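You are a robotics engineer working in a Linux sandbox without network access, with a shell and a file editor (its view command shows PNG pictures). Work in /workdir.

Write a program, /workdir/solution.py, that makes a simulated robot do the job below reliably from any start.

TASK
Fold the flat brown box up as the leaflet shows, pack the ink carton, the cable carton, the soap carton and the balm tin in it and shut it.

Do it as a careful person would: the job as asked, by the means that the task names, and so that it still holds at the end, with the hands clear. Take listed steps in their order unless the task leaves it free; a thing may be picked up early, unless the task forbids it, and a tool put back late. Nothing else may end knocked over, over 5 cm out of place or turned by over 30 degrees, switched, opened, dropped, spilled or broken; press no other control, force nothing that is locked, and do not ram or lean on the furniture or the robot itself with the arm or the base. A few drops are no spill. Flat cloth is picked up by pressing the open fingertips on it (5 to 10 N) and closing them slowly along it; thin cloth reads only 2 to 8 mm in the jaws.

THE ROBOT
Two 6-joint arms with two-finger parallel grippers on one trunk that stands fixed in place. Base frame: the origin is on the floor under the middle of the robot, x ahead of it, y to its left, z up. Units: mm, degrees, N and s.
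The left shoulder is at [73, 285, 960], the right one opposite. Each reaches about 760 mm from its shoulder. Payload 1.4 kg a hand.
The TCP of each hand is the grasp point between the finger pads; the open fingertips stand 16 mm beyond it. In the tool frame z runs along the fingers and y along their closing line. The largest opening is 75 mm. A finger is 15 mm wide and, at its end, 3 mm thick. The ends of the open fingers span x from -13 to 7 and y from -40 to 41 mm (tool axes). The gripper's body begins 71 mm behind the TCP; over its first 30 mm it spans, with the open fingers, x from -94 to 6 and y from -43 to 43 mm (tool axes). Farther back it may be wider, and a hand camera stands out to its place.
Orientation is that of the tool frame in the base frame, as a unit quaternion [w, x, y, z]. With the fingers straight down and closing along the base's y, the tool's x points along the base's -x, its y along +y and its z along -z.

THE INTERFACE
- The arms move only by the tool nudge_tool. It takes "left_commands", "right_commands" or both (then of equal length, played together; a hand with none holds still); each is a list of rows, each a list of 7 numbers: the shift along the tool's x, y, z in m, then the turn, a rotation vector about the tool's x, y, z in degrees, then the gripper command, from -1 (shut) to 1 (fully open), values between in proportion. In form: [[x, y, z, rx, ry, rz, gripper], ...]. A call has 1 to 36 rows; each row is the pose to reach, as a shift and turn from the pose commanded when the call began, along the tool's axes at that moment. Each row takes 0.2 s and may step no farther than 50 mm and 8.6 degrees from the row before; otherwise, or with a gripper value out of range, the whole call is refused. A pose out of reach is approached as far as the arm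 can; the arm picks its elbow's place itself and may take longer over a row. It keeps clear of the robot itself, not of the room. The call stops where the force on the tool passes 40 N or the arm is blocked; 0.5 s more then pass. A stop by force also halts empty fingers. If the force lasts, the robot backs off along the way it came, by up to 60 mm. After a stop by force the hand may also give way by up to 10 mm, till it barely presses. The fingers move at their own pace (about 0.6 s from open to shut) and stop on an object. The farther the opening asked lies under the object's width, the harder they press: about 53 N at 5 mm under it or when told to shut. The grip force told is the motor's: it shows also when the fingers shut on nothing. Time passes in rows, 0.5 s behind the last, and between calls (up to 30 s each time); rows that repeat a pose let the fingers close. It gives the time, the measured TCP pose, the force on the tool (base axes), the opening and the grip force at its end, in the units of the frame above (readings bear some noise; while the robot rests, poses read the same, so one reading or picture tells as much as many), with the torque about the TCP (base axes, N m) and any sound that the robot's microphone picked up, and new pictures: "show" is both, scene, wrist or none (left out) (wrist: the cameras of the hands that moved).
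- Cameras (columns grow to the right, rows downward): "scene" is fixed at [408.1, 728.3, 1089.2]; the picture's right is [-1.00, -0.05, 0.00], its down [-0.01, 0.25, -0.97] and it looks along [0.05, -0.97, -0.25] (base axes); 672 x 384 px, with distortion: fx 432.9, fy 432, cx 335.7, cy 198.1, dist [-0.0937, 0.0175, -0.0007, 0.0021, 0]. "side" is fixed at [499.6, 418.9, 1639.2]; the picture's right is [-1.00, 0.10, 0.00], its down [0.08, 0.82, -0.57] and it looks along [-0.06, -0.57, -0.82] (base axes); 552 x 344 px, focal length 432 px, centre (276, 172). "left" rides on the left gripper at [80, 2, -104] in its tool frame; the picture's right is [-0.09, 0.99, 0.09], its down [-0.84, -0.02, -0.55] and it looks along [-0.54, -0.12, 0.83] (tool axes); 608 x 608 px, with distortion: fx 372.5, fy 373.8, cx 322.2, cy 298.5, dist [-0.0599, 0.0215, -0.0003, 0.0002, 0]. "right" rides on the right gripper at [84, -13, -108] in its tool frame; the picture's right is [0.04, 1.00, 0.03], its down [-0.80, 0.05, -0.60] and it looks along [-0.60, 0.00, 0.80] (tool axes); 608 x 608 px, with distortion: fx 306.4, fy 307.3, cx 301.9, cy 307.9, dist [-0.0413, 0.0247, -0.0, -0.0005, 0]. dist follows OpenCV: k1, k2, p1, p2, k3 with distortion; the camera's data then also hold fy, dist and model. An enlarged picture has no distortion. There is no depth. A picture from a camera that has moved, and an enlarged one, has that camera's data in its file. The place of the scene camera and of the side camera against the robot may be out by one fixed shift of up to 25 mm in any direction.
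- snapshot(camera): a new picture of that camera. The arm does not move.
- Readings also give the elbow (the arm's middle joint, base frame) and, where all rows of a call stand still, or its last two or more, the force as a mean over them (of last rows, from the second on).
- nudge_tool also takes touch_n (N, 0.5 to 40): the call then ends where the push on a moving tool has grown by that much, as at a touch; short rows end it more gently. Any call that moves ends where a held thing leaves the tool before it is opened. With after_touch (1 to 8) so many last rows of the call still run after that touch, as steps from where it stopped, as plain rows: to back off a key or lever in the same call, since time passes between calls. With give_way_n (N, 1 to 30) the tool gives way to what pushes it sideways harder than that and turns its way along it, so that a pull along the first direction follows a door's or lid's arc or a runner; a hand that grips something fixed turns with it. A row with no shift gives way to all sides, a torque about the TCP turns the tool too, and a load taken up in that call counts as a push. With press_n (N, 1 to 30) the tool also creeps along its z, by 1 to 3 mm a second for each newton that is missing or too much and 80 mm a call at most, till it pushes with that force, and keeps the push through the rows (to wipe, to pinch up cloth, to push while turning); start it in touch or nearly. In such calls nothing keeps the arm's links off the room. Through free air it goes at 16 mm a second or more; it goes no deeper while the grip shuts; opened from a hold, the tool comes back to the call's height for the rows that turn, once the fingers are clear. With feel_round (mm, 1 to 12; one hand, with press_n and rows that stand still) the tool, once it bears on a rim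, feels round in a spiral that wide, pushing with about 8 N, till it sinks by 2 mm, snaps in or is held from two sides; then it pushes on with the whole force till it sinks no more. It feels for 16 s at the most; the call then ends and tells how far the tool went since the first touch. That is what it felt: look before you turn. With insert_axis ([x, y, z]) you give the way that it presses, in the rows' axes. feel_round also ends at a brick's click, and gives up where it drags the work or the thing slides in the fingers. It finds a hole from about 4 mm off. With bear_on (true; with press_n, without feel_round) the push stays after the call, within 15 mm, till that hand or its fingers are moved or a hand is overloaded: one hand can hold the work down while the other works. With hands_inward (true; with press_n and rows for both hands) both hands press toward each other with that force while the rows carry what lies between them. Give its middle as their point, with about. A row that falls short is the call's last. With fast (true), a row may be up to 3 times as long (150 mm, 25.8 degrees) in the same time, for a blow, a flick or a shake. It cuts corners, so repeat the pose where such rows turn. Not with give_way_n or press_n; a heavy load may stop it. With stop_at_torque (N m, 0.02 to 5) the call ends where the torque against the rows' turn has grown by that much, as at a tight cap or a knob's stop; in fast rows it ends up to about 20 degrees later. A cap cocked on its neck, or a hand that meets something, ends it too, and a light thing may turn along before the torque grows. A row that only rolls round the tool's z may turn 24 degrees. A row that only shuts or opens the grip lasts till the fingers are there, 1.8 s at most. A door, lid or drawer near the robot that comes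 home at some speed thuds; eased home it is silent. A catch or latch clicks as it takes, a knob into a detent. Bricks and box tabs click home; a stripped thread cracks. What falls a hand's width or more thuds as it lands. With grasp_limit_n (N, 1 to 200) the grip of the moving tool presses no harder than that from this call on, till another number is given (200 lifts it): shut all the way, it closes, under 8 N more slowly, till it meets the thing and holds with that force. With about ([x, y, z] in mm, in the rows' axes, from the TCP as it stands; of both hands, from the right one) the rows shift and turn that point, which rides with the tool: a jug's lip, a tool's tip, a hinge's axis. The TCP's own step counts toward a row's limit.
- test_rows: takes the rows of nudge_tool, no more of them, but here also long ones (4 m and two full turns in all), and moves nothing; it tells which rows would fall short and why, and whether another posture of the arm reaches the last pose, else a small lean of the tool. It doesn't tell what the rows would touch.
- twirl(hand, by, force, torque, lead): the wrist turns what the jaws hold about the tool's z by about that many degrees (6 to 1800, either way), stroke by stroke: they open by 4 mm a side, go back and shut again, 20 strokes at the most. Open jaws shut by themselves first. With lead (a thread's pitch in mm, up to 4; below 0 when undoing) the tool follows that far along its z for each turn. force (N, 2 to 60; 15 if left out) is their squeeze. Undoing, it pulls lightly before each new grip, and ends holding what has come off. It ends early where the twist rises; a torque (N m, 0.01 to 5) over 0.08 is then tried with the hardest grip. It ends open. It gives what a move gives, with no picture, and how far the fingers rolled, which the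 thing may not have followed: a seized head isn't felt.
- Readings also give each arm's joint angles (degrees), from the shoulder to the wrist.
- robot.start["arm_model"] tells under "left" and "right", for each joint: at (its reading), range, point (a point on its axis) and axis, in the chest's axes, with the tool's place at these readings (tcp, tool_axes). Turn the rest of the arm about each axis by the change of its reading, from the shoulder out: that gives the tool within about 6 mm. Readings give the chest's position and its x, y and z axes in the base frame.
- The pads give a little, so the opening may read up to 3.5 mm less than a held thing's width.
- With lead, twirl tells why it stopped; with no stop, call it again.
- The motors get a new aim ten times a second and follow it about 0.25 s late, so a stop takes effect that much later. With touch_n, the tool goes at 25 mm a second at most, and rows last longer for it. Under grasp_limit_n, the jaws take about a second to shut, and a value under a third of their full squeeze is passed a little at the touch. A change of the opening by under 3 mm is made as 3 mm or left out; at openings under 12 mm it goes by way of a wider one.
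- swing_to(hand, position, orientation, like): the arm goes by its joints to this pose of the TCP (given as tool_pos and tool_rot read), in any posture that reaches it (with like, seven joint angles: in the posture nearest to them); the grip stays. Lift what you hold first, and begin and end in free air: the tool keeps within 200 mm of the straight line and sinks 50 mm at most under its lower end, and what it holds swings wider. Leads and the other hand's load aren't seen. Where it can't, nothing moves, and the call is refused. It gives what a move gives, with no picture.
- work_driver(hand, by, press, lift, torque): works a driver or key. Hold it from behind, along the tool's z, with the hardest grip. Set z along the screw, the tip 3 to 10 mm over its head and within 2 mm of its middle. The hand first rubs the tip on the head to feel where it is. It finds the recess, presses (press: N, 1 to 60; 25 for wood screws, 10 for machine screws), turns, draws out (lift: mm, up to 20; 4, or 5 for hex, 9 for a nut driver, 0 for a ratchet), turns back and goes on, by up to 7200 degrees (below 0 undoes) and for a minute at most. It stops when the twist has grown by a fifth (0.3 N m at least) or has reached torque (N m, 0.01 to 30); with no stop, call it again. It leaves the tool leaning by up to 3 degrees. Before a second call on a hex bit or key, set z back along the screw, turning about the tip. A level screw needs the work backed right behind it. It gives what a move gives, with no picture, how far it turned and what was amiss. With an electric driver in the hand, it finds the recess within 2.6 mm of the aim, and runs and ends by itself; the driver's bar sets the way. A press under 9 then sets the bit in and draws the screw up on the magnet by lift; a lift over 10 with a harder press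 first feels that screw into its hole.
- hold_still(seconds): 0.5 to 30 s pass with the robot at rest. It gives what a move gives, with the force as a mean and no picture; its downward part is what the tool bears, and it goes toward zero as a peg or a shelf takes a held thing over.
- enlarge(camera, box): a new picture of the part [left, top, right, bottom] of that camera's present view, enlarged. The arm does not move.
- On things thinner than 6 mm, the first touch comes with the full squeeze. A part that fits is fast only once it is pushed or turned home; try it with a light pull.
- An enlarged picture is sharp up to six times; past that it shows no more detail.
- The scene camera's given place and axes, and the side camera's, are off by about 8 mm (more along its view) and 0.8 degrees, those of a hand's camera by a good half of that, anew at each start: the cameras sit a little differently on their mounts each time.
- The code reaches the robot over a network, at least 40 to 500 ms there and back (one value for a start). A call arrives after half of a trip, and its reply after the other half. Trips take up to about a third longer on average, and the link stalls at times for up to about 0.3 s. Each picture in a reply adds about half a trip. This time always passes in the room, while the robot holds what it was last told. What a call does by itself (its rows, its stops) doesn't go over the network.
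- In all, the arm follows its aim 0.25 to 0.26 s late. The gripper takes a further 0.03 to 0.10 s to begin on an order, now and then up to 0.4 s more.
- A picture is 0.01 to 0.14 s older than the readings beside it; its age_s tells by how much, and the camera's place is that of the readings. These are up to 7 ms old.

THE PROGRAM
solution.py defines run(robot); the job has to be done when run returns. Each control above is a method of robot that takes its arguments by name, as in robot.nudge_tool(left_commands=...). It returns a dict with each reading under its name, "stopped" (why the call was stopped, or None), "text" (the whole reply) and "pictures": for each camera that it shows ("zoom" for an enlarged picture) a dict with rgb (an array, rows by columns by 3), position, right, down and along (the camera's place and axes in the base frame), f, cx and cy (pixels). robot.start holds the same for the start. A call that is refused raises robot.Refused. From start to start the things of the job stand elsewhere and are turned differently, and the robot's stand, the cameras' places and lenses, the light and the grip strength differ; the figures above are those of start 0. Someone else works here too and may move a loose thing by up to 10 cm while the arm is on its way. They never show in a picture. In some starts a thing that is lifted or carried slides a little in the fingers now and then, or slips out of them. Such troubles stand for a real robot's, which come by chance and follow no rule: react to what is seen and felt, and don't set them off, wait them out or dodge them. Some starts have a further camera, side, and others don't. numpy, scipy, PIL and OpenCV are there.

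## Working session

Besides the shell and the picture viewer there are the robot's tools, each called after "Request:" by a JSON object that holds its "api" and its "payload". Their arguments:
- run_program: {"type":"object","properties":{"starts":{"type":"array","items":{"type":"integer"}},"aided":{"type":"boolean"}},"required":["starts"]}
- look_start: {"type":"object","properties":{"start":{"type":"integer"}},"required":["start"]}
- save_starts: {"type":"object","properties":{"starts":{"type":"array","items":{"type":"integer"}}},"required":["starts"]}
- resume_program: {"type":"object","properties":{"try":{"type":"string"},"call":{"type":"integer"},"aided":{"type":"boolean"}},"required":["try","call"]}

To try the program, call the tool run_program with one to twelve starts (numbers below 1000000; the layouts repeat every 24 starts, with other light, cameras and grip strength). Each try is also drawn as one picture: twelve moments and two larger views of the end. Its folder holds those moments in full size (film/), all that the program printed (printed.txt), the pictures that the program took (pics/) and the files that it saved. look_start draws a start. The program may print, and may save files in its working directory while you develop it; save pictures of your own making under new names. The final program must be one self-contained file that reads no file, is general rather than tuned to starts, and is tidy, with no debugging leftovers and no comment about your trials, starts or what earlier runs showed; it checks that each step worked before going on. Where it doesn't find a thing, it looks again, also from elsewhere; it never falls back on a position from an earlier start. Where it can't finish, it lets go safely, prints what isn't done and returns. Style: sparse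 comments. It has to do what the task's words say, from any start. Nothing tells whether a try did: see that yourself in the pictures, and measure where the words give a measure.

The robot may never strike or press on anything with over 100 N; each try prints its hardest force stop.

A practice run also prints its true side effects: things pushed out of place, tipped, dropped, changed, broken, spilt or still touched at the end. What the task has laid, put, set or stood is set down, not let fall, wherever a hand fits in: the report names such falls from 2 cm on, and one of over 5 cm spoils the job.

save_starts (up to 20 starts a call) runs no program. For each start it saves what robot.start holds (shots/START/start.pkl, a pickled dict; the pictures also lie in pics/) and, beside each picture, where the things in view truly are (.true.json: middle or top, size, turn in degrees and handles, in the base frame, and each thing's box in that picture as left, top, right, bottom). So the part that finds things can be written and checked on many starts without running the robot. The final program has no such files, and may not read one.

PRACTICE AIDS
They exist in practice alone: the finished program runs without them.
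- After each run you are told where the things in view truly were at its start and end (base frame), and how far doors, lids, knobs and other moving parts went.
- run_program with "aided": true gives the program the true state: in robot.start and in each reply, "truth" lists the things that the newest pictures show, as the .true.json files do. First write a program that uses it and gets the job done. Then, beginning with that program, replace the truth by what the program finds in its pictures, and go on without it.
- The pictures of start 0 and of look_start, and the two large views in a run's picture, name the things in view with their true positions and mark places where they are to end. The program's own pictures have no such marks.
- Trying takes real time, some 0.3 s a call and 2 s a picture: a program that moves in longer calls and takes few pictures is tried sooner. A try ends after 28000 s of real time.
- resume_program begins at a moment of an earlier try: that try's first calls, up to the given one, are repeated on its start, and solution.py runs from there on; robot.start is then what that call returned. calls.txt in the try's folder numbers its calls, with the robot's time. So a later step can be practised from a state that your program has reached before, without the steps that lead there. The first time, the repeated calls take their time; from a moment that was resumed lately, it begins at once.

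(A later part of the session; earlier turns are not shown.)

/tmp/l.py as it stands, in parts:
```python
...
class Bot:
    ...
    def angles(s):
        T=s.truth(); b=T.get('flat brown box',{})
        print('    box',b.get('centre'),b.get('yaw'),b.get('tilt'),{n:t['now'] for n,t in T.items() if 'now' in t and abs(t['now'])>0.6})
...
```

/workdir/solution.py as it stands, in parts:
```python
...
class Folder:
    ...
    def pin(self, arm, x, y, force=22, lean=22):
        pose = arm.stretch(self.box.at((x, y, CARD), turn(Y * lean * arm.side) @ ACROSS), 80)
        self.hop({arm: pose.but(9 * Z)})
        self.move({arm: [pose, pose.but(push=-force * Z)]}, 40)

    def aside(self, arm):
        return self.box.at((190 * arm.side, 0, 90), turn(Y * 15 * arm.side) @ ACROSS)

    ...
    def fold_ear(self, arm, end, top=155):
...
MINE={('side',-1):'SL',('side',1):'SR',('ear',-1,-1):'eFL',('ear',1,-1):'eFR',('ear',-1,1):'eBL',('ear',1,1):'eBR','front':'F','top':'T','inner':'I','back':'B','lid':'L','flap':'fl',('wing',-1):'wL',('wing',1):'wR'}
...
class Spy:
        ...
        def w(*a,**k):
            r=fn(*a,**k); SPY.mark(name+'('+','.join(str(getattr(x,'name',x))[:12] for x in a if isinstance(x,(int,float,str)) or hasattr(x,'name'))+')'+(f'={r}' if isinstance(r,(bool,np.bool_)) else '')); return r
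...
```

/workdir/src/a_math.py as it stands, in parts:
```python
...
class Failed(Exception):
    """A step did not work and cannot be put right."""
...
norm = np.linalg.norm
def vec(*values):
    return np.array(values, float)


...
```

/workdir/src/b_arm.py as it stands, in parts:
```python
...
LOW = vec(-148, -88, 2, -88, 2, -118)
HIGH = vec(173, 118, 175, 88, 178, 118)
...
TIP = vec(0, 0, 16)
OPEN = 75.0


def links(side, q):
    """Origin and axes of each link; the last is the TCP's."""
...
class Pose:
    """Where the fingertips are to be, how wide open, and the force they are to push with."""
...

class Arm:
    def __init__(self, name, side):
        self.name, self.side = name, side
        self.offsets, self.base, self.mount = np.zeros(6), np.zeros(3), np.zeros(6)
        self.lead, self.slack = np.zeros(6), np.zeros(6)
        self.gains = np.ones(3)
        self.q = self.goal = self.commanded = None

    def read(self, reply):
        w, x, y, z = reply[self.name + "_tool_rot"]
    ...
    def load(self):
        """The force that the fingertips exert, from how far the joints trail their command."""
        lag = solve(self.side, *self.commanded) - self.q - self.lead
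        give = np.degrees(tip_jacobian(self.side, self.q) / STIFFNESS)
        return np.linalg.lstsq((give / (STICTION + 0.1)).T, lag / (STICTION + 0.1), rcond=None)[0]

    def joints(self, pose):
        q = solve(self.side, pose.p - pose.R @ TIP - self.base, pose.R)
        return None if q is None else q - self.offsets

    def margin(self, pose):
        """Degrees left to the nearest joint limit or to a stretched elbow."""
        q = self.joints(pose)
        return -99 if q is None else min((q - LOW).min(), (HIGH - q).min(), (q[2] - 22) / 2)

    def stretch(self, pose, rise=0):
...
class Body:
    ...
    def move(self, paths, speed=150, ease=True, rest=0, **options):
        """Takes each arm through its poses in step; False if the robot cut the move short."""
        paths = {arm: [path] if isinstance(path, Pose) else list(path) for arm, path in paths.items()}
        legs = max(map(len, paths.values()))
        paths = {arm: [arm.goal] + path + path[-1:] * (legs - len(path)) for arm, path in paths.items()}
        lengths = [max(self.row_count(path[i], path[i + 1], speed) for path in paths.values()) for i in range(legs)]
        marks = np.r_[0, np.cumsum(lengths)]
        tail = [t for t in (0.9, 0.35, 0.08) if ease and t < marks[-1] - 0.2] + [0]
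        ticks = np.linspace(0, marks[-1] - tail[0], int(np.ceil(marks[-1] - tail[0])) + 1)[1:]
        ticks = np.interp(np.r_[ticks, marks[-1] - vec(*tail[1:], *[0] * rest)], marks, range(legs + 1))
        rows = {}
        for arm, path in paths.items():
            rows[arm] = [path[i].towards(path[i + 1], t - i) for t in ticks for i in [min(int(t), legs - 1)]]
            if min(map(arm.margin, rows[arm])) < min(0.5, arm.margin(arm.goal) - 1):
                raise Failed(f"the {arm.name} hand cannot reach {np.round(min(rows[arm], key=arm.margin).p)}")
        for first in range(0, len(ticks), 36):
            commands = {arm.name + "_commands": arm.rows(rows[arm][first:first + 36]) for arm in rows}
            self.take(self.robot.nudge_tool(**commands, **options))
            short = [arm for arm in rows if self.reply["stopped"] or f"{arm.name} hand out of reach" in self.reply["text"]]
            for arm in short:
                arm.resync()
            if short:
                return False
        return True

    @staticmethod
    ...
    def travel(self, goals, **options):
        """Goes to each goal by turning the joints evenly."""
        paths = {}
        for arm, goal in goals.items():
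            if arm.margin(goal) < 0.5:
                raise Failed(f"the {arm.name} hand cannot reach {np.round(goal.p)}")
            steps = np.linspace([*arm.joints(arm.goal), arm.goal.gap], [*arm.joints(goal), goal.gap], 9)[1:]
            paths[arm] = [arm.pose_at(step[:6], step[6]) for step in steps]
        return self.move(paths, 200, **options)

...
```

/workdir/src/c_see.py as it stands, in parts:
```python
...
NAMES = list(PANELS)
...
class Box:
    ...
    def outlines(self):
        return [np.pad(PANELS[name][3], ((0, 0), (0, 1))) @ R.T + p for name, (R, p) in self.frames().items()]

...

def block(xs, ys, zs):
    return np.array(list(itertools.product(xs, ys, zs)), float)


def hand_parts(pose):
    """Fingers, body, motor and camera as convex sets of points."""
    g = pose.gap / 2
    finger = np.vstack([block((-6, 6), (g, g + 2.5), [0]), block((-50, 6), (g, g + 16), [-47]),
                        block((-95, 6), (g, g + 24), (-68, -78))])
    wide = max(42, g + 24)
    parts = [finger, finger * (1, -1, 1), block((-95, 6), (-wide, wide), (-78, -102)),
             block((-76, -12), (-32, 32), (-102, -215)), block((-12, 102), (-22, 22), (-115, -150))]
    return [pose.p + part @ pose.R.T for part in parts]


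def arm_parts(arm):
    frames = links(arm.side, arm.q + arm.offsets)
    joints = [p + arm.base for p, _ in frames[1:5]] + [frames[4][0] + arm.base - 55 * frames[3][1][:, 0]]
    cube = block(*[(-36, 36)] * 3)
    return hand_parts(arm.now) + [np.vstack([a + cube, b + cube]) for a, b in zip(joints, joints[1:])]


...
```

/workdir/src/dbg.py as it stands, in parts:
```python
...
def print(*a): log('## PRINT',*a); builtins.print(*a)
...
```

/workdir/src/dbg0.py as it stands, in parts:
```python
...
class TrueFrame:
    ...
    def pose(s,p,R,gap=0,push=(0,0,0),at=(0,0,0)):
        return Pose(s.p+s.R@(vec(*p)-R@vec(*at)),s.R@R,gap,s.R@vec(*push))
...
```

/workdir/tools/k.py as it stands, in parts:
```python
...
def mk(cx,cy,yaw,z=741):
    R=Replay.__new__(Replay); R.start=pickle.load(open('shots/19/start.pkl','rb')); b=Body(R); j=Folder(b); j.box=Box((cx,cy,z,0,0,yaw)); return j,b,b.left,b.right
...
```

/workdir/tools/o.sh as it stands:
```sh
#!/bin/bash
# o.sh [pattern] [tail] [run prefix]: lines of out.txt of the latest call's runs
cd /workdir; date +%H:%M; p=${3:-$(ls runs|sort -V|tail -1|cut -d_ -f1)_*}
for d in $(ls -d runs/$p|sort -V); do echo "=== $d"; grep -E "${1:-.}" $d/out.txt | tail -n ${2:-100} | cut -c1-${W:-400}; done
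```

```bash
cd /workdir; cat src/c_table.py; cat tools/rp.py tools/k.py tools/goods.py tools/mont.py; tools/o.sh . 60 027*
```

```text
# ---------------------------------------------------------------- the table and the goods

GOODS = {"ink carton": (48, 70), "cable carton": (42, 88.5), "soap carton": (46, 66), "balm tin": (51, 51)}
GOOD_HEIGHT = 18
CELL = 2


def disc(diameter):
    return cv2.getStructuringElement(cv2.MORPH_ELLIPSE, (int(diameter / CELL) | 1,) * 2)


def opened(image, size):
    return cv2.morphologyEx(image, cv2.MORPH_OPEN, disc(size))


def closed(image, size):
    return cv2.morphologyEx(image, cv2.MORPH_CLOSE, disc(size))


def looks_like(name, colours):
    r, g, b = np.moveaxis(np.log(colours + 6), -1, 0)
    if name == "ink carton":
        mask = (b - r > 0.3) & (b > g)
    elif name == "soap carton":
        mask = (r - g > 0.17) & (r - g < 0.85) & (b - g > -0.15 * (r - g)) & (b < r)
    elif name == "balm tin":
        mask = (g - r > 0.07) & (g - b > 0.1)
    else:
        mask = (g - opened(closed(g, 10), 58) > 0.22) & (abs(r - b) < 0.2) & (abs(r - g) < 0.15)
    mask = opened(closed(np.uint8(mask), 12), 18) if name == "cable carton" else closed(np.uint8(mask), 12)
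    for loop in cv2.findContours(mask, cv2.RETR_EXTERNAL, cv2.CHAIN_APPROX_SIMPLE)[0]:
        if max(cv2.boundingRect(loop)[2:]) * CELL < 140:
            cv2.fillConvexPoly(mask, cv2.convexHull(loop), 1)
    return opened(mask, 10)


class Good:
    """p is the middle of its underside; yaw is the direction of its width."""

    def __init__(self, name, p, yaw, scale=1.0):
        self.name, self.p, self.yaw, self.scale = name, vec(*p), yaw, scale
        self.width, self.length = scale * vec(*GOODS[name])
        self.round = self.width == self.length

    def outline(self):
        ring = np.arange(0, 360, 15)
        shape = np.c_[cos(ring), sin(ring), 0 * ring] if self.round else block((-1, 1), (-1, 1), [0])[[0, 1, 3, 2]]
        return self.p + shape * (self.width / 2, self.length / 2, 0) @ turn(Z * self.yaw).T


class Plan:
    """The pictures laid out on a level plane, in cells."""

    def __init__(self, views, z, xs=(100, 800), ys=(-560, 620)):
        self.points = grid(xs, ys, z, CELL)
        self.views = views
        self.seen = [view.sees(self.points) for view in views]
        self.colours = [sample(view.colours(), view.project(self.points)) for view in views]

    def cells(self, points):
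        return np.round((points - self.points[0, 0])[..., :2] / CELL).astype(np.int32)

    def fill(self, *outlines):
        mask = np.zeros(self.points.shape[:2], np.uint8)
        for outline in outlines:
            cv2.fillPoly(mask, [self.cells(outline)], 1)
        return mask

    def vote(self, layers):
        """The mean over the pictures, in which steep views count more."""
        weights = [seen * ((view.p - self.points)[..., 2] / norm(view.p - self.points, axis=-1)) ** 4
                   for view, seen in zip(self.views, self.seen)]
        return (sum(w * layer for w, layer in zip(weights, layers)) / (sum(weights) + 0.01)).astype(np.float32)

    def find(self, name, table):
        """The good whose top lies in this plane, or None."""
        masks = [looks_like(name, colours) for colours in self.colours]
        votes, half, guesses = self.vote(masks) * (table.inset(self.points) > -25), 32, []
        for yaw in range(0, 180, 10):
            inside = self.fill(Good(name, self.points[half, half], yaw).outline())[:2 * half + 1, :2 * half + 1]
            band = cv2.dilate(inside, disc(30)) - cv2.dilate(inside, disc(10))
            shape = np.float32(inside / inside.sum() - 1.5 * band / band.sum())
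            _, score, _, (column, row) = cv2.minMaxLoc(cv2.filter2D(votes, -1, shape, borderType=cv2.BORDER_CONSTANT))
            guesses.append((score, *self.points[row, column], yaw))
        score, x, y, z, yaw = max(guesses)
        self.score = score
        if score < 0.4:
            return None
        ring = np.arange(0, 360, 15)
        ways, reaches = np.c_[cos(ring), sin(ring), 0 * ring].T, []
        inside = self.fill(Good(name, (x, y, z), yaw).outline())
        for view, mask, seen in zip(self.views, masks, self.seen):
            if seen[inside > 0].all() and mask[inside > 0].mean() > 0.6:
                reaches.append((view.p, (self.points[mask * cv2.dilate(inside, disc(50)) > 0] @ ways).max(0) + CELL / 2))

        def errors(state):
            top, out = Good(name, (*state[:2], z), state[2], state[3]).outline(), [[(state[3] - 1) * 30]]
            for eye, reach in reaches:
                foot = eye + (top - eye) * (eye[2] - z) / (eye[2] - z + GOOD_HEIGHT * (name != "cable carton"))
                out.append(((np.vstack([top, foot]) @ ways).max(0) - reach) * unit(eye - top[0])[2] ** 2)
            return np.concatenate(out)

        fits = [least_squares(errors, (x, y, yaw + a, 1), loss="cauchy", x_scale=(1, 1, 2, 0.03)) for a in (0, 60, 120)]
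        x, y, yaw, scale = min(fits, key=lambda fit: fit.cost).x
        return Good(name, (x, y, z - GOOD_HEIGHT), yaw, scale)


class Table(Plan):
    """Its near and right edge, and where things stand on it."""

    def __init__(self, views, box):
        super().__init__(views, box.p[2])
        things, slopes = [], []
        for colours, seen in zip(self.colours, self.seen):
            logs = np.log(colours + 6)
            level = cv2.GaussianBlur(logs[..., 1], (0, 0), 1)
            dark = cv2.morphologyEx(opened(level, 58), cv2.MORPH_CLOSE, np.ones((71, 71))) - level > 0.45
            things.append((np.ptp(logs, axis=-1) > 0.25) | dark | (level - opened(level, 30) > 0.25))
            slopes.append(np.clip(np.gradient(level), -0.05, 0.05) * cv2.erode(np.uint8(seen & ~is_card(colours)), disc(14)))
        self.taken = np.uint8(self.vote(things) > 0.5)
        self.edges = [self.edge(self.vote([slope[k] for slope in slopes]), heading, box.p) for k, heading in ((1, 0), (0, 90))]

    def edge(self, rise, heading, inside):
        """Inward normal and offset of the first sharp line beyond which the pictures are darker."""
        lines = []
        for angle in np.arange(heading - 15, heading + 15, 0.5):
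            normal = vec(cos(angle), sin(angle), 0)
            beyond = np.int32((inside - self.points) @ normal / CELL)
            near = (beyond > 0) & (beyond < 250) & (abs((self.points - inside) @ np.cross(Z, normal)) < 330)
            sums = np.bincount(beyond[near], rise[near], 250)
            lines += [(sums[k] - max(sums[k - 6], 0), k, angle) for k in range(50, 250)]
        strong = [line for least in [0.55 * max(lines)[0]] for line in lines if line[0] >= least]
        first = min(k for _, k, _ in strong)
        _, k, angle = max(line for line in strong if line[1] < first + 8)
        normal = vec(cos(angle), sin(angle), 0)
        return normal, inside @ normal - CELL * k

    def inset(self, points):
        return np.minimum(*[points @ normal - offset for normal, offset in self.edges])

    def forget(self, outlines):
        """Leaves only the things that are no part of the job."""
        self.taken = opened(self.taken * (1 - cv2.dilate(self.fill(*outlines), disc(50))) * (self.inset(self.points) > 25), 12)


"""offline: G=prog(); views(run) gives (entry,job,View) for each picture, with the program's state at that time"""
import sys,os,glob,pickle,cv2,numpy as np,json
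sys.path.insert(0,'/workdir/tools'); from lg import readlog
exec(''.join(open(f).read() for f in sorted(glob.glob('/workdir/src/[a-e]_*.py'))+['/workdir/src/dbg.py'])); print=log=builtins.print
def rundir(n): return sorted(glob.glob(f'/workdir/runs/{n}'))[0]
def entries(run):
    run=rundir(run); L=readlog(run)
    for cam in('left','right','scene','side'):
        es=[e for e in L if cam in e['pictures']]; fs=sorted(glob.glob(f'{run}/pics/*_{cam}.png'),key=lambda f:int(os.path.basename(f).split('_')[0]))
        for e,f in zip(es[::-1],fs[::-1]): e['pictures'][cam]['file']=f
    return L
def rgb(e):
    e=dict(e); e['pictures']={k:{**p,'rgb':cv2.imread(p['file'])[:,:,::-1].copy()} for k,p in e['pictures'].items() if 'file' in p}; return e
class Replay:
    Refused=Exception
    def __init__(s,run,n=0): s.L=[e for e in entries(run) if e['n']>=n]; s.start=[e for e in entries(run) if e['n']<=max(n,s.L[0]['n']) and 'left_tool_pos' in e][-1]; s.i=0
    def __getattr__(s,name):
        def f(**k): s.i+=1; return rgb(s.L[s.i])
        return f
def truth(e): return {t['name'].replace('flat brown box ',''):t for t in e.get('truth',[])}
def views(run,pick=lambda e:True):
    L=entries(run); R=Replay.__new__(Replay); R.start=[e for e in L if 'left_tool_pos' in e][0]
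    for e in L:
        if 'state' in e and pick(e):
            b=Body(R); j=Folder(b)
            for a,d in zip(b.arms,e['state']['arms']): vars(a).update(thaw(d,b))
            vars(j).update(thaw(e['state']['job'],b))
            for a in b.arms:
                if a.name in e['pictures']: yield e,j,View(rgb(e)['pictures'][a.name],a,b.other(a))
def draw(v,box=None,text=''):
    im=np.clip(v.colours(),0,255).astype('u1')[:,:,::-1].copy(); cv2.drawContours(im,cv2.findContours(v.hidden,1,2)[0],-1,(255,0,0),1)
    if box:
        loc,ch,_=silhouette(v,box); P=box.place(loc,OWNER); u=v.project(P)
        for k in np.flatnonzero(v.faces(P)): cv2.circle(im,tuple(np.round(u[k]).astype(int).tolist()),1 if k in ch else 0,(0,255,0) if k in ch else (0,255,255),-1)
    cv2.putText(im,text,(4,20),0,.7,(0,255,255),2); return im
def mont(ims,cols=4,w=480,out='/tmp/m.png'):
    ims=[cv2.resize(i,(w,w*i.shape[0]//i.shape[1]),interpolation=cv2.INTER_AREA) for i in ims]; ims+=[ims[0]*0]*(-len(ims)%cols)
    cv2.imwrite(out,np.vstack([np.hstack(ims[i:i+cols]) for i in range(0,len(ims),cols)]))
import sys; sys.path.insert(0,'tools')
from rp import *
def mk(cx,cy,yaw,z=741):
    R=Replay.__new__(Replay); R.start=pickle.load(open('shots/19/start.pkl','rb')); b=Body(R); j=Folder(b); j.box=Box((cx,cy,z,0,0,yaw)); return j,b,b.left,b.right
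def survey(run):
    """job after the survey (state 24), its views, truth moved into the program's frame"""
    L=entries(run); st=pickle.load(open(rundir(run)+'/st_24.pkl','rb')); R=Replay(run); b=Body(R); j=Folder(b); V=[]
    for a,d in zip(b.arms,st['arms']): vars(a).update(thaw(d,b))
    vars(j).update(thaw(st['job'],b)); T={}
    for e in L:
        if e['n']>24: break
        T.update(truth(e))
        if 'state' in e:
            for a,d in zip(b.arms,e['state']['arms']): vars(a).update({k:d[k] for k in('q','slack','reading','gap')})
            V+=[View(rgb(e)['pictures'][a.name],a,b.other(a)) for a in b.arms if a.name in e['pictures']]
    t=T['flat brown box']; c=vec(*t['centre'][:2],t['foot_top_z'][0]); dy=j.box.state[5]-t['yaw']
    for k,t in T.items():
        if 'centre' in t: t['p']=j.box.p+turn(Z*dy)@(t['centre']-c); t['a']=t.get('yaw',0)+dy
    return j,V,T
import sys; sys.path.insert(0,'tools')
from k import *
ims=[]
for s in range(12):
    j,V,T=survey(f'025_start{s}'); t0=time.time(); tb=Table(V,j.box)
    P=Plan(V,j.box.p[2]+18); o=[]; G=[]
    for n in GOODS:
        g=P.find(n,tb); t=T[n]
        o.append(f'{P.score:.2f} '+(ii([*(g.p-t['p'])[:2],0 if g.round else wrap(g.yaw-t['a'],180),g.width-t['size'][0]]) if g else 'NONE')); G+=[g] if g else []
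    t1=time.time(); tb.forget(j.box.outlines()+[g.outline() for g in G]); print(s,' | '.join(o),'t %.1f %.1f'%(t1-t0,time.time()-t1),[(round(atan(n[1],n[0]),1),round(c)) for n,c in tb.edges])
    im=np.dstack([tb.vote([c[...,k] for c in tb.colours]) for k in (2,1,0)]).clip(0,255).astype('u1')
    im[abs(tb.inset(tb.points))<1.2]=(0,255,0); cv2.drawContours(im,cv2.findContours(tb.taken,1,2)[0],-1,(0,0,255),1)
    for g in G: cv2.polylines(im,[tb.cells(g.outline())],True,(0,255,255))
    ims.append(im.transpose(1,0,2)[::-1,::-1].copy())
mont(ims,4,480)
import sys
from PIL import Image, ImageDraw
# usage: mont.py out cols width files...
out=sys.argv[1]; cols=int(sys.argv[2]); w=int(sys.argv[3]); fs=sys.argv[4:]
ims=[]
for f in fs:
    im=Image.open(f).convert('RGB'); im=im.resize((w,int(im.height*w/im.width)),Image.LANCZOS)
    ImageDraw.Draw(im).text((3,3),'/'.join(f.replace('/pics','').split('/')[-2:]),fill=(255,255,0)); ims.append(im)
rows=[ims[i:i+cols] for i in range(0,len(ims),cols)]
H=sum(max(i.height for i in r) for r in rows)
M=Image.new('RGB',(cols*w,H)); y=0
for r in rows:
    for k,i in enumerate(r): M.paste(i,(k*w,y))
    y+=max(i.height for i in r)
M.save(out)
09:25
=== runs/027_start19
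## box 372,8,741,-89 err [0. 0. 0. 0.] sup 0.93 
135 hop R 23,-155,76 d 3,-1,62 f 10,22,-125 g49 | 372,7,743,-89,0 SL77 SR77 eFL85 eFR85 eBL85
## > 135 hop right hand OOR: row 16 (row 16: the arm would meet the robot's body; short by 7.0 mm and 1.0 degrees)
136 pin/hop L -46,-10,11 d -1,0,-1 f -2,1,4 g0 | 372,7,743,-89,0 SL77 SR77 eFL85 eFR85 eBL85 eBR68
137 pin L -49,-8,-3 d -4,2,-6 f -4,1,-15 g0 | 372,7,742,-89,0 SL83 SR77 eFL85 eFR85 eBL80 eBR68
138 prise/touch R 22,-154,75 d 2,0,77 f 11,27,-152 g49 | 372,7,742,-89,0 SL83 SR77 eFL85 eFR85 eBL80 eBR68
## > 138 prise/touch right hand OOR: row 1 (row 1: the arm would meet the robot's body; short by 7.0 mm and 0.0 degrees)
139 prise/touch R 21,-154,75 d 1,0,81 f 11,28,-159 g49 | 372,7,742,-89,0 SL83 SR77 eFL85 eFR85 eBL80 eBR68
## > 139 prise/touch right hand OOR: row 1 (row 1: the arm would meet the robot's body; short by 9.0 mm and 0.0 degrees)
140 prise/touch R 21,-154,75 d 1,0,85 f 12,30,-166 g49 | 372,7,742,-89,0 SL83 SR77 eFL85 eFR85 eBL80 eBR68
## > 140 prise/touch right hand OOR: row 1 (row 1: the arm would meet the robot's body; short by 8.0 mm and 0.0 degrees)
141 prise L -50,-14,-5 d -5,-4,-8 f -6,-3,-10 g0 R 5,-100,81 d -15,46,7 f 0,-3,7 g49 | 372,7,742,-89,0 SL82 SR77 eFL85 eFR85 eBL80 eBR68
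142 prise R 6,-79,144 d -14,48,9 f 0,-2,2 g49 | 372,7,742,-89,0 SL82 SR77 eFL85 eFR85 eBL80 eBR68
143 prise R 20,-150,106 d 0,6,0 f 0,-2,4 g49 | 372,7,742,-89,0 SL82 SR77 eFL85 eFR85 eBL80 eBR68
## 143 266s prised | 372,7,742,-89,0 SL82 SR77 eFL85 eFR85 eBL80 eBR68
144 raise_up R 20,-154,86 d 0,3,-2 f -1,-2,8 g49 | 372,7,742,-89,0 SL82 SR77 eFL85 eFR85 eBL80 eBR68
145 raise_up R 14,-100,151 d -6,17,5 f 0,-2,3 g49 | 372,7,742,-89,0 SL82 SR77 eFL85 eFR85 eBL80 eBR68
146 raise_up L -47,-8,-1 d -2,2,-4 f -3,1,-8 g0 R 16,-70,173 d -4,14,7 f 0,-2,3 g49 | 372,7,742,-89,0 SL82 SR77 eFL85 eFR85 eBL79 eBR68
147  R 17,-34,180 d -3,12,5 f 0,-2,1 g49 | 373,7,742,-89,0 SL82 SR77 eFL85 eFR85 eBL79 eBR68
## 147 273s up | 373,7,742,-89,0 SL82 SR77 eFL85 eFR85 eBL79 eBR68
148  R 15,-16,109 d -5,16,6 f 0,-2,2 g49 | 373,7,742,-89,0 SL82 SR77 eFL85 eFR85 eBL79 eBR68
149  R 18,-9,96 d -2,8,1 f 0,-1,1 g49 | 373,7,742,-89,0 SL82 SR77 eFL85 eFR85 eBL79 eBR68
152  R 22,-28,69 d 2,2,-2 f 1,-3,6 g0 | 373,7,742,-89,0 SL82 SR77 eFL85 eFR85 eBL79 eBR68
153  R 24,-32,52 d 4,-6,-6 f 0,-1,2 g0 | 373,7,742,-89,0 SL82 SR77 eFL85 eFR85 eBL79 eBR68
156  R 27,-39,39 d 7,-13,-6 f 0,-1,3 g0 | 373,7,742,-89,0 SL82 SR77 eFL85 eFR85 eBL79 eBR68
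157  R 28,-49,30 d 8,-18,-3 f 0,-1,-1 g0 | 373,8,742,-89,0 SL82 SR77 eFL85 eFR85 eBL79 eBR68
160  R 28,-61,24 d 8,-22,0 f 0,0,2 g0 | 373,8,742,-89,0 SL82 SR77 eFL85 eFR85 eBL79 eBR68
161  R 28,-70,22 d 8,-24,4 f 0,-1,-1 g0 | 373,8,742,-89,0 SL82 SR77 eFL85 eFR85 eBL79 eBR68
162  R 27,-80,22 d 7,-24,7 f -1,-2,-5 g0 | 373,8,742,-89,0 SL82 SR77 eFL85 eFR85 eBL79 eBR68
165  R 39,-114,37 d 19,-59,22 f -1,-3,-3 g0 | 373,8,742,-89,0 SL82 SR77 eFL85 eFR85 eBL79 eBR68
166  R 20,-11,39 d 0,3,-1 f 0,0,0 g0 | 373,8,742,-89,0 SL82 SR77 eFL85 eFR85 eBL79 eBR68
167 hop L -189,0,88 d 1,0,-2 f -1,0,2 g0 R 188,4,88 d -2,4,-2 f 0,0,1 g0 | 374,11,743,-90,0 SL77 SR77 eFL85 eFR85 eBL79 eBR68
## 169 301s end | 374,11,743,-90,0 SL77 SR77 eFL85 eFR85 eBL79 eBR68
```

View /workdir/start0/pics/000_side.png

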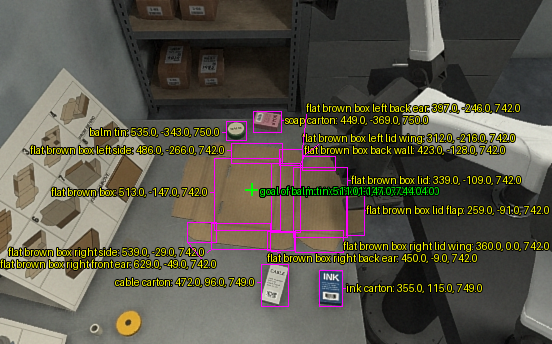

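```bash
cd /workdir; ls runs/027_start19 runs/027_start19/film; tools/o.sh '^##' 40 026*; cat runs/026_start19/calls.txt | tail -5
```

```text
runs/027_start19:
calls.txt
film
film.png
log.pkl
out.txt
pics
printed.txt
solution.py
st_143.pkl
st_147.pkl
st_169.pkl

runs/027_start19/film:
00_32s.png
01_50s.png
02_61s.png
03_80s.png
04_99s.png
05_121s.png
06_139s.png
07_168s.png
08_202s.png
09_240s.png
10_270s.png
11_302s.png
09:25
=== runs/026_start19
## box 431,30,741,-87 err [0. 0. 0. 0.] sup 0.00 
## across -50 [(700, 258, 'B'), (720, 258, 'B'), (740, 168, 'B'), (760, 168, 'B'), (790, 168, 'B'), (830, 168, 'B')]
## across -150 [(700, 264, 'B'), (720, 258, 'B'), (740, 168, 'B'), (760, 168, 'B'), (790, 168, 'B'), (830, 168, 'B')]
## across -450 [(700, 168, 'B'), (720, 168, 'B'), (740, 168, 'B'), (760, 168, 'B'), (790, 168, 'B'), (830, 0, '-')]
## len -50 [(700, 204, 'B'), (720, 204, 'B'), (740, 204, 'B'), (760, 204, 'B'), (790, 180, 'B'), (830, 168, 'B')]
## len -150 [(700, 204, 'B'), (720, 204, 'B'), (740, 204, 'B'), (760, 204, 'B'), (790, 180, 'B'), (830, 168, 'B')]
## len -450 [(700, 252, '-'), (720, 252, '-'), (740, 252, '-'), (760, 252, '-'), (790, 252, '-'), (830, 252, '-')]
## box 380,13,741,-91 err [-1.2  0.3  0.   0.1] sup 0.95 
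## box 375,12,741,-92 err [-0.8  0.1  0.  -0.2] sup 0.93 
## 75 68s dragged | 375,11,743,-91,0 
## 87 101s side | 375,11,742,-91,0 SL76
## 99 133s side | 376,9,742,-91,0 SL76 SR77
## 109 165s ear | 376,10,742,-91,0 SL76 SR77 eFR85
## > 113 fold_ear the right forearm leant on something, up to 12 N
## > 114 fold_ear the right forearm leant on something, up to 17 N
## 116 185s ear | 377,11,742,-92,0 SL76 SR77 eFR85 eBR85
## 126 219s ear | 378,12,742,-93,0 SL76 SR82 eFL85 eFR85 eBR76
## > 130 fold_ear the left forearm leant on something, up to 14 N
## > 131 fold_ear the left forearm leant on something, up to 24 N
## 133 240s ear | 373,8,742,-89,0 SL77 SR77 eFL85 eFR85 eBL85 eBR67
## 134 245s end | 372,7,743,-89,0 SL77 SR77 eFL85 eFR85 eBL85 eBR68
130 234.3 s nudge_tool
131 237.4 s nudge_tool
132 239.6 s nudge_tool
133 239.8 s snapshot
134 245.1 s nudge_tool
```

```bash
cd /workdir; python tools/mont.py /tmp/m.png 2 800 runs/027_start19/film/08_202s.png runs/027_start19/film/09_240s.png runs/027_start19/film/10_270s.png runs/027_start19/film/11_302s.png; python - <<'E'
import json
t=json.load(open('/workdir/shots/19/pics/000_side.true.json')) if __import__('os').path.exists('/workdir/shots/19/pics/000_side.true.json') else None
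import glob
f=sorted(glob.glob('/workdir/shots/19/pics/*.true.json'))
print(f)
t=json.load(open(f[0]))
for x in (t if isinstance(t,list) else t['things'])[:30]: print(json.dumps(x)[:420])
E
```

```text
['/workdir/shots/19/pics/000_left.true.json', '/workdir/shots/19/pics/000_right.true.json', '/workdir/shots/19/pics/000_scene.true.json', '/workdir/shots/19/pics/000_side.true.json']
{"name": "flat brown box", "centre": [431.0, 29.0, 742.0], "size": [193.0, 133.0, 3.0], "yaw": -87.0, "tilt": 0, "foot_top_z": [741.0, 744.0], "box": [-5, 228, 218, 363]}
{"name": "ink carton", "centre": [458.0, 304.0, 750.0], "size": [48.0, 70.0, 18.0], "yaw": -101.0, "tilt": 0, "foot_top_z": [741.0, 759.0], "box": [337, 254, 393, 315]}
{"name": "flat brown box inside", "top": [433.0, 30.0, 744.0], "size": [166.0, 96.0], "yaw": -87.0}
{"name": "cable carton", "centre": [485.0, -168.0, 749.0], "size": [39.0, 82.0, 16.0], "yaw": -94.0, "tilt": 0, "foot_top_z": [741.0, 757.0], "box": [-5, 366, 12, 396]}
{"name": "soap carton", "centre": [331.0, 285.0, 750.0], "size": [46.0, 67.0, 19.0], "yaw": -9.0, "tilt": 0, "foot_top_z": [741.0, 760.0], "box": [299, 142, 382, 202]}
{"name": "balm tin", "centre": [356.0, -170.0, 750.0], "size": [49.0, 49.0, 18.0], "yaw": -111.0, "tilt": 0, "foot_top_z": [741.0, 759.0]}
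{"name": "flat brown box right front ear", "centre": [345.0, -96.0, 742.0], "handles": [[322.0, -93.0, 742.0]], "moves": "turns", "axis": [-0.05, 1.0, 0.0], "pivot": [374.0, -96.0, 742.0], "now": -0.0, "shut_open": [90.0, 0.0]}
{"name": "flat brown box left front ear", "centre": [333.0, 146.0, 742.0], "handles": [[310.0, 135.0, 742.0]], "moves": "turns", "axis": [-0.05, 1.0, 0.0], "pivot": [362.0, 148.0, 742.0], "now": -0.0, "shut_open": [90.0, 0.0], "box": [144, 159, 219, 232]}
{"name": "flat brown box inner wall", "centre": [283.0, 22.0, 742.0], "handles": [[267.0, 21.0, 742.0]], "moves": "turns", "axis": [-0.05, 1.0, 0.0], "pivot": [308.0, 23.0, 742.0], "now": -0.0, "shut_open": [90.0, 0.0], "box": [-4, 109, 141, 206]}
{"name": "flat brown box wall top", "centre": [311.0, 24.0, 742.0], "moves": "turns", "axis": [-0.05, 1.0, 0.0], "pivot": [315.0, 24.0, 742.0], "now": -0.0, "shut_open": [90.0, 0.0], "box": [-4, 169, 142, 215]}
{"name": "flat brown box front wall", "centre": [339.0, 25.0, 742.0], "moves": "turns", "axis": [-0.05, 1.0, 0.0], "pivot": [364.0, 26.0, 742.0], "now": -0.0, "shut_open": [90.0, 0.0], "box": [-5, 175, 171, 271]}
{"name": "flat brown box left side", "centre": [425.0, 151.0, 742.0], "moves": "turns", "axis": [1.0, 0.05, 0.0], "pivot": [426.0, 126.0, 742.0], "now": 0.0, "shut_open": [90.0, 0.0], "box": [170, 220, 258, 329]}
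{"name": "flat brown box right side", "centre": [437.0, -92.0, 742.0], "moves": "turns", "axis": [-1.0, -0.05, 0.0], "pivot": [436.0, -67.0, 742.0], "now": 0.0, "shut_open": [90.0, 0.0], "box": [-5, 285, 64, 369]}
{"name": "flat brown box left back ear", "centre": [516.0, 155.0, 742.0], "handles": [[538.0, 146.0, 742.0]], "moves": "turns", "axis": [0.05, -1.0, 0.0], "pivot": [488.0, 155.0, 742.0], "now": 0.0, "shut_open": [90.0, 0.0], "box": [218, 321, 264, 361]}
{"name": "flat brown box right back ear", "centre": [528.0, -87.0, 742.0], "handles": [[549.0, -82.0, 742.0]], "moves": "turns", "axis": [0.05, -1.0, 0.0], "pivot": [500.0, -90.0, 742.0], "now": 0.0, "shut_open": [90.0, 0.0], "box": [28, 361, 88, 396]}
{"name": "flat brown box back wall", "centre": [523.0, 34.0, 742.0], "moves": "turns", "axis": [0.05, -1.0, 0.0], "pivot": [498.0, 33.0, 742.0], "now": -0.0, "shut_open": [90.0, 0.0], "box": [65, 330, 231, 390]}
```

View /tmp/m.png

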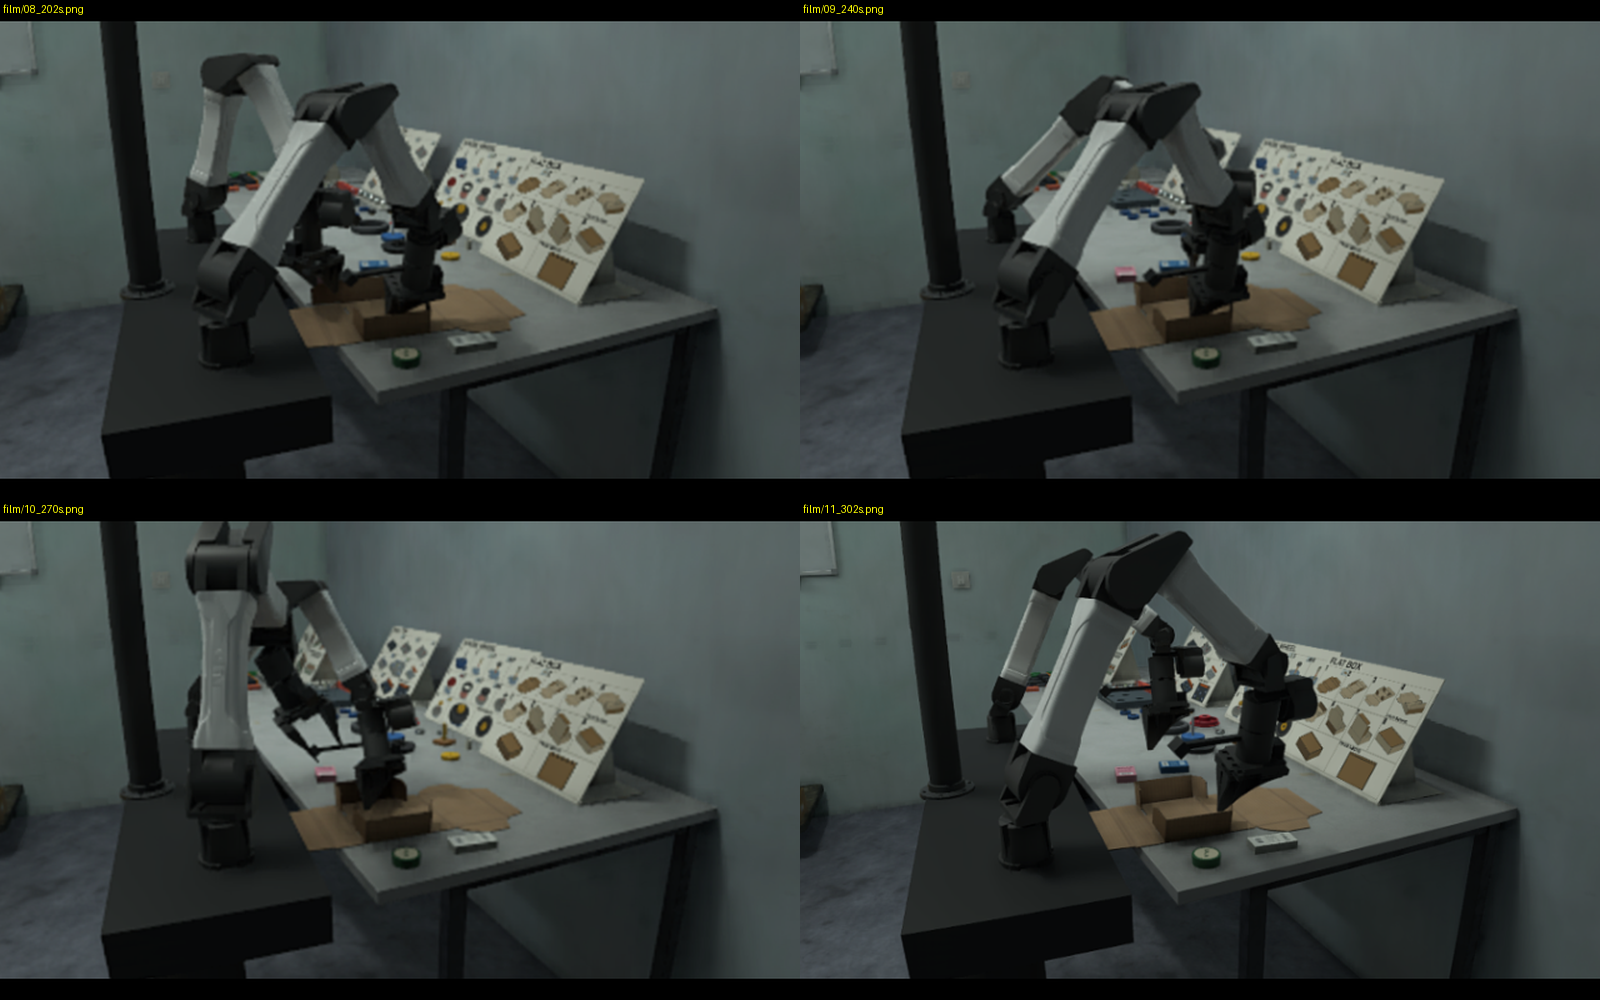

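```bash
cd /workdir
python - <<'E'
import re
p='/workdir/src/b_arm.py'; s=open(p).read()
c=open('/workdir/src/c_see.py').read()
i=c.index('def block('); k=c.index('def arm_parts(')
moved=c[i:k]; c=c[:i]+c[k:]; open('/workdir/src/c_see.py','w').write(c)
blk,hp=moved.split('def hand_parts'); hp='def hand_parts'+hp
a=open('/workdir/src/a_math.py').read(); open('/workdir/src/a_math.py','w').write(a+blk)
s=s.replace('class Arm:\n',hp+'''HAND = np.vstack(hand_parts(Pose(TIP, np.eye(3), 50)) + [block((-76, -12), (-32, 32), (-130, -160, -190))])


class Arm:
''')
s=s.replace('OPEN = 75.0\n','OPEN = 75.0\nPLATFORM_X, PLATFORM_Z = 160, 845\n')
s=s.replace('''        """Degrees left to the nearest joint limit or to a stretched elbow."""
        q = self.joints(pose)
        return -99 if q is None else min((q - LOW).min(), (HIGH - q).min(), (q[2] - 22) / 2)
''','''        """Room left to the nearest joint limit, to a stretched elbow and to the robot's platform."""
        q = self.joints(pose)
        if q is None:
            return -99
        p, R = links(self.side, q)[5]
        x, _, z = (p + HAND @ R.T).T
        return min((q - LOW).min(), (HIGH - q).min(), (q[2] - 22) / 2, np.maximum(x - PLATFORM_X, z - PLATFORM_Z).min())
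''')
s=s.replace('''"""Takes each arm through its poses in step; False if the robot cut the move short."""''','''"""Takes each arm through its poses in step."""''')
s=s.replace('''            if short:
                return False
        return True
''','''            if short:
                raise Failed(f"a move was cut short: {self.reply['stopped'] or 'out of reach'}")
''')
s=s.replace("        return self.move(paths, 200, **options)","        self.move(paths, 200, **options)")
open(p,'w').write(s)
E
cat > tools/dry.py <<'E'
"""offline dry run: j,b,l,r=dry(cx,cy); call steps; prints per call min joint margin, arm-arm clearance, near panels"""
import sys; sys.path.insert(0,'/workdir/tools')
from k import *
from scipy.optimize import nnls
PN=['fA','fB','body','motor','cam','upper','fore','wrist','j5']
def dist(A,B):
    c=A.mean(0); d=norm(c-B.mean(0))-norm(A-c,axis=1).max()-norm(B-B.mean(0),axis=1).max()
    if d>60: return d
    M=np.vstack([np.c_[(A-c).T,-(B-c).T],np.r_[np.ones(len(A)),np.zeros(len(B))]*1e4,np.r_[np.zeros(len(A)),np.ones(len(B))]*1e4])
    try: return nnls(M,vec(0,0,0,1e4,1e4),maxiter=500)[1]
    except Exception: return 0
def parts(arm,pose):
    q,g,sl=arm.q,arm.gap,arm.slack; arm.q,arm.gap,arm.slack=arm.joints(pose),pose.gap,0*sl; P=arm_parts(arm); arm.q,arm.gap,arm.slack=q,g,sl; return P
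def clear(j,poses):
    P=[parts(a,p) for a,p in zip(j.body.arms,poses)]
    d=min((dist(A,B),PN[i]+'-'+PN[k]) for i,A in enumerate(P[0]) for k,B in enumerate(P[1])); near={}
    for a,Q in zip('LR',P):
        for n,O in zip(NAMES,j.box.outlines()):
            if n=='base': continue
            for i in (0,1,2,3,4,7,8):
                e=dist(Q[i],O)
                if e<8: near[a+PN[i][0]+':'+MINE[n]]=min(e,near.get(a+PN[i][0]+':'+MINE[n],99))
        h=min(q[:,2].min() for q in Q[2:])-j.box.p[2]
        if h<28: near[a+':table']=h
    return d,near
class Fake:
    Refused=Exception
    def __init__(s,j): s.j=j; s.seen={}; s.n=0; s.t=0; s.quiet=False; s.worst=[99,999]
    def nudge_tool(s,**k):
        b=s.j.body; n=len(next(iter(s.seen.values()))); s.n+=1; s.t+=n*.2+.8; D=(999,''); N={}; M={}
        for i in range(n):
            ps=[s.seen[a][i] if a in s.seen else a.goal for a in b.arms]
            if i%2==0 or i==n-1:
                d,near=clear(s.j,ps); D=min(D,d)
                for key,v in near.items(): N[key]=min(v,N.get(key,99))
            for a in s.seen:
                m=a.margin(s.seen[a][i]); q=a.joints(s.seen[a][i]); w=np.minimum(q-LOW,HIGH-q); w[2]=(q[2]-22)/2
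                M[a.name[0]]=min(M.get(a.name[0],(999,)),(round(m),'J%d'%(w.argmin()+1) if w.min()<m+.01 else 'plat'))
        tag='/'.join([f.name for f in traceback.extract_stack() if f.name not in('<module>','move','nudge_tool')][-2:])
        s.worst=[min(s.worst[0],*[m[0] for m in M.values()]),min(s.worst[1],round(D[0]))]
        if not s.quiet: print(s.n,tag,*[f'{a}:{m[0]}{m[1]}' for a,m in M.items()],f'gap {D[0]:.0f} {D[1]}'*(D[0]<45).__index__() if 0 else (f'gap {D[0]:.0f} {D[1]}' if D[0]<45 else ''),' '.join(f'{a}={v:.0f}' for a,v in N.items()))
        s.seen={}; out=dict(stopped=None,text='click',t=s.t)
        for a in b.arms:
            q=a.joints(a.goal); p,R=links(a.side,q)[5]; x,y,z,w=Rotation.from_matrix(R).as_quat()
            out.update({a.name+'_tool_pos':p,a.name+'_tool_rot':[w,x,y,z],a.name+'_joint angles':np.insert(q,2,0),a.name+'_finger_gap':max(a.goal.gap,2.5),a.name+'_wrist_force':[0,0,0]})
        return out
_rows=Arm.rows
def dry(cx,cy=0,yaw=-90,z=741,**angles):
    j,b,l,r=mk(cx,cy,yaw,z); F=b.robot=Fake(j)
    def rows(a,poses): F.seen[a]=poses; return _rows(a,poses)
    Arm.rows=rows
    for n,v in MINE.items():
        for k,x in angles.items():
            if v==k or (k in('S','e','w') and v[0]==k): j.box[n]=x
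    j.touch=lambda arm,pose:(b.move({arm:pose},30),0)[1]
    for a in b.arms: a.goal=j.aside(a); a.q=a.joints(a.goal); a.commanded=links(a.side,a.q)[5]
    return j,b,l,r
E
cat > /tmp/t.py <<'E'
import sys; sys.path.insert(0,'tools')
from dry import *
j,b,l,r=dry(392,0,S=77)
j.pin(l,-35,0); j.fold_ear(r,-1,150); j.box['ear',1,-1]=85; j.fold_ear(r,1,150)
E
python /tmp/t.py; sed -n '/^def go/,$p' runs/026_start19/solution.py | cut -c1-200 | head -40
```

```text
1 pin/hop l:35J3  
2 pin l:37J3  
3 fold_ear/hop r:19J6  
4 fold_ear r:20J6  Rf:eFR=0
5 fold_ear/grip r:22J6  
6 fold_ear r:28J6 gap 9 j5-j5 
7 fold_ear r:37J3 gap 9 j5-j5 
8 fold_ear r:39J3 gap 16 j5-j5 
9 fold_ear/hop r:13J3 gap 14 j5-j5 
10 fold_ear r:11J3 gap 37 j5-j5 Rf:eBR=0
11 fold_ear/grip r:11J3 gap 37 j5-j5 
12 fold_ear r:3J6 gap 2 body-body 
13 fold_ear r:10J6 gap 2 body-body 
14 fold_ear r:20J3 gap 3 j5-j5 
def go(j,b,l,r):
    boxerr(j)
    b.travel({a:Pose((380,-330*a.side,850),aim(-Z,Y)) for a in b.arms})
    import re
    for nm,R in (('across',aim(-Z,Y)),('len',turn(Z*90)@aim(-Z,Y))):
      for y in (-50,-150,-450):
        o=[]
        for z in (700,720,740,760,790,830):
            p0,R0=r.commanded; rows=[]; xs=np.arange(330,150,-6)
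            for x in xs: rows.append([*map(float,R0.T@(vec(x,y,z)-R@TIP-p0)/1000),*map(float,turn_vector(R0.T@R)),-1.])
            t=SPY.test_rows(right_commands=rows)['text']; m=re.search(r'rows? (\d+)',t)
            o.append((z,int(xs[int(m[1])-1]) if m else 0,'B' if 'body' in t else '-'))
        log('##',nm,y,o)
    log(t[:300])
    T=Box((360,10,j.box.p[2],0,0,-90))
    for k in range(2):
        j.drag(T); j.locate(); boxerr(j)
    SPY.mark('dragged')
    for arm in (l,r):
        j.hop({a:j.aside(a) for a in b.arms},90)
        j.fold_up(arm,96.5,50,0,137); SPY.mark('side')
    for arm in (r,l):
      o=j.other(arm); cheat(j)
      j.hop({a:j.aside(a) for a in b.arms},90)
      j.pin(o,-35*arm.side,0,15)
      for end in (-1,1):
        j.fold_ear(arm,end,150); b.look(arm); SPY.mark('ear')
    j.hop({a:j.aside(a) for a in b.arms},90)
def run(robot): debug(robot,go,[])
STATE= b'eJzdnHc8V/3//5FRCSmi0DIipVIpiecxM1I2oWGP7BVKtqzsFEVkRYhkRV7vZDbsXcreIi2K+onjur6/q6vL+/u7Xb8/Pp/zh3fq8Xo8n68z7udxzvt03MivBZuSLCwuEdyBpBYRcsyB5Do25rYRpyO4f/4VuYWOuUFEILmZgaHd/Ietib5BhOyP+SWQytL
```

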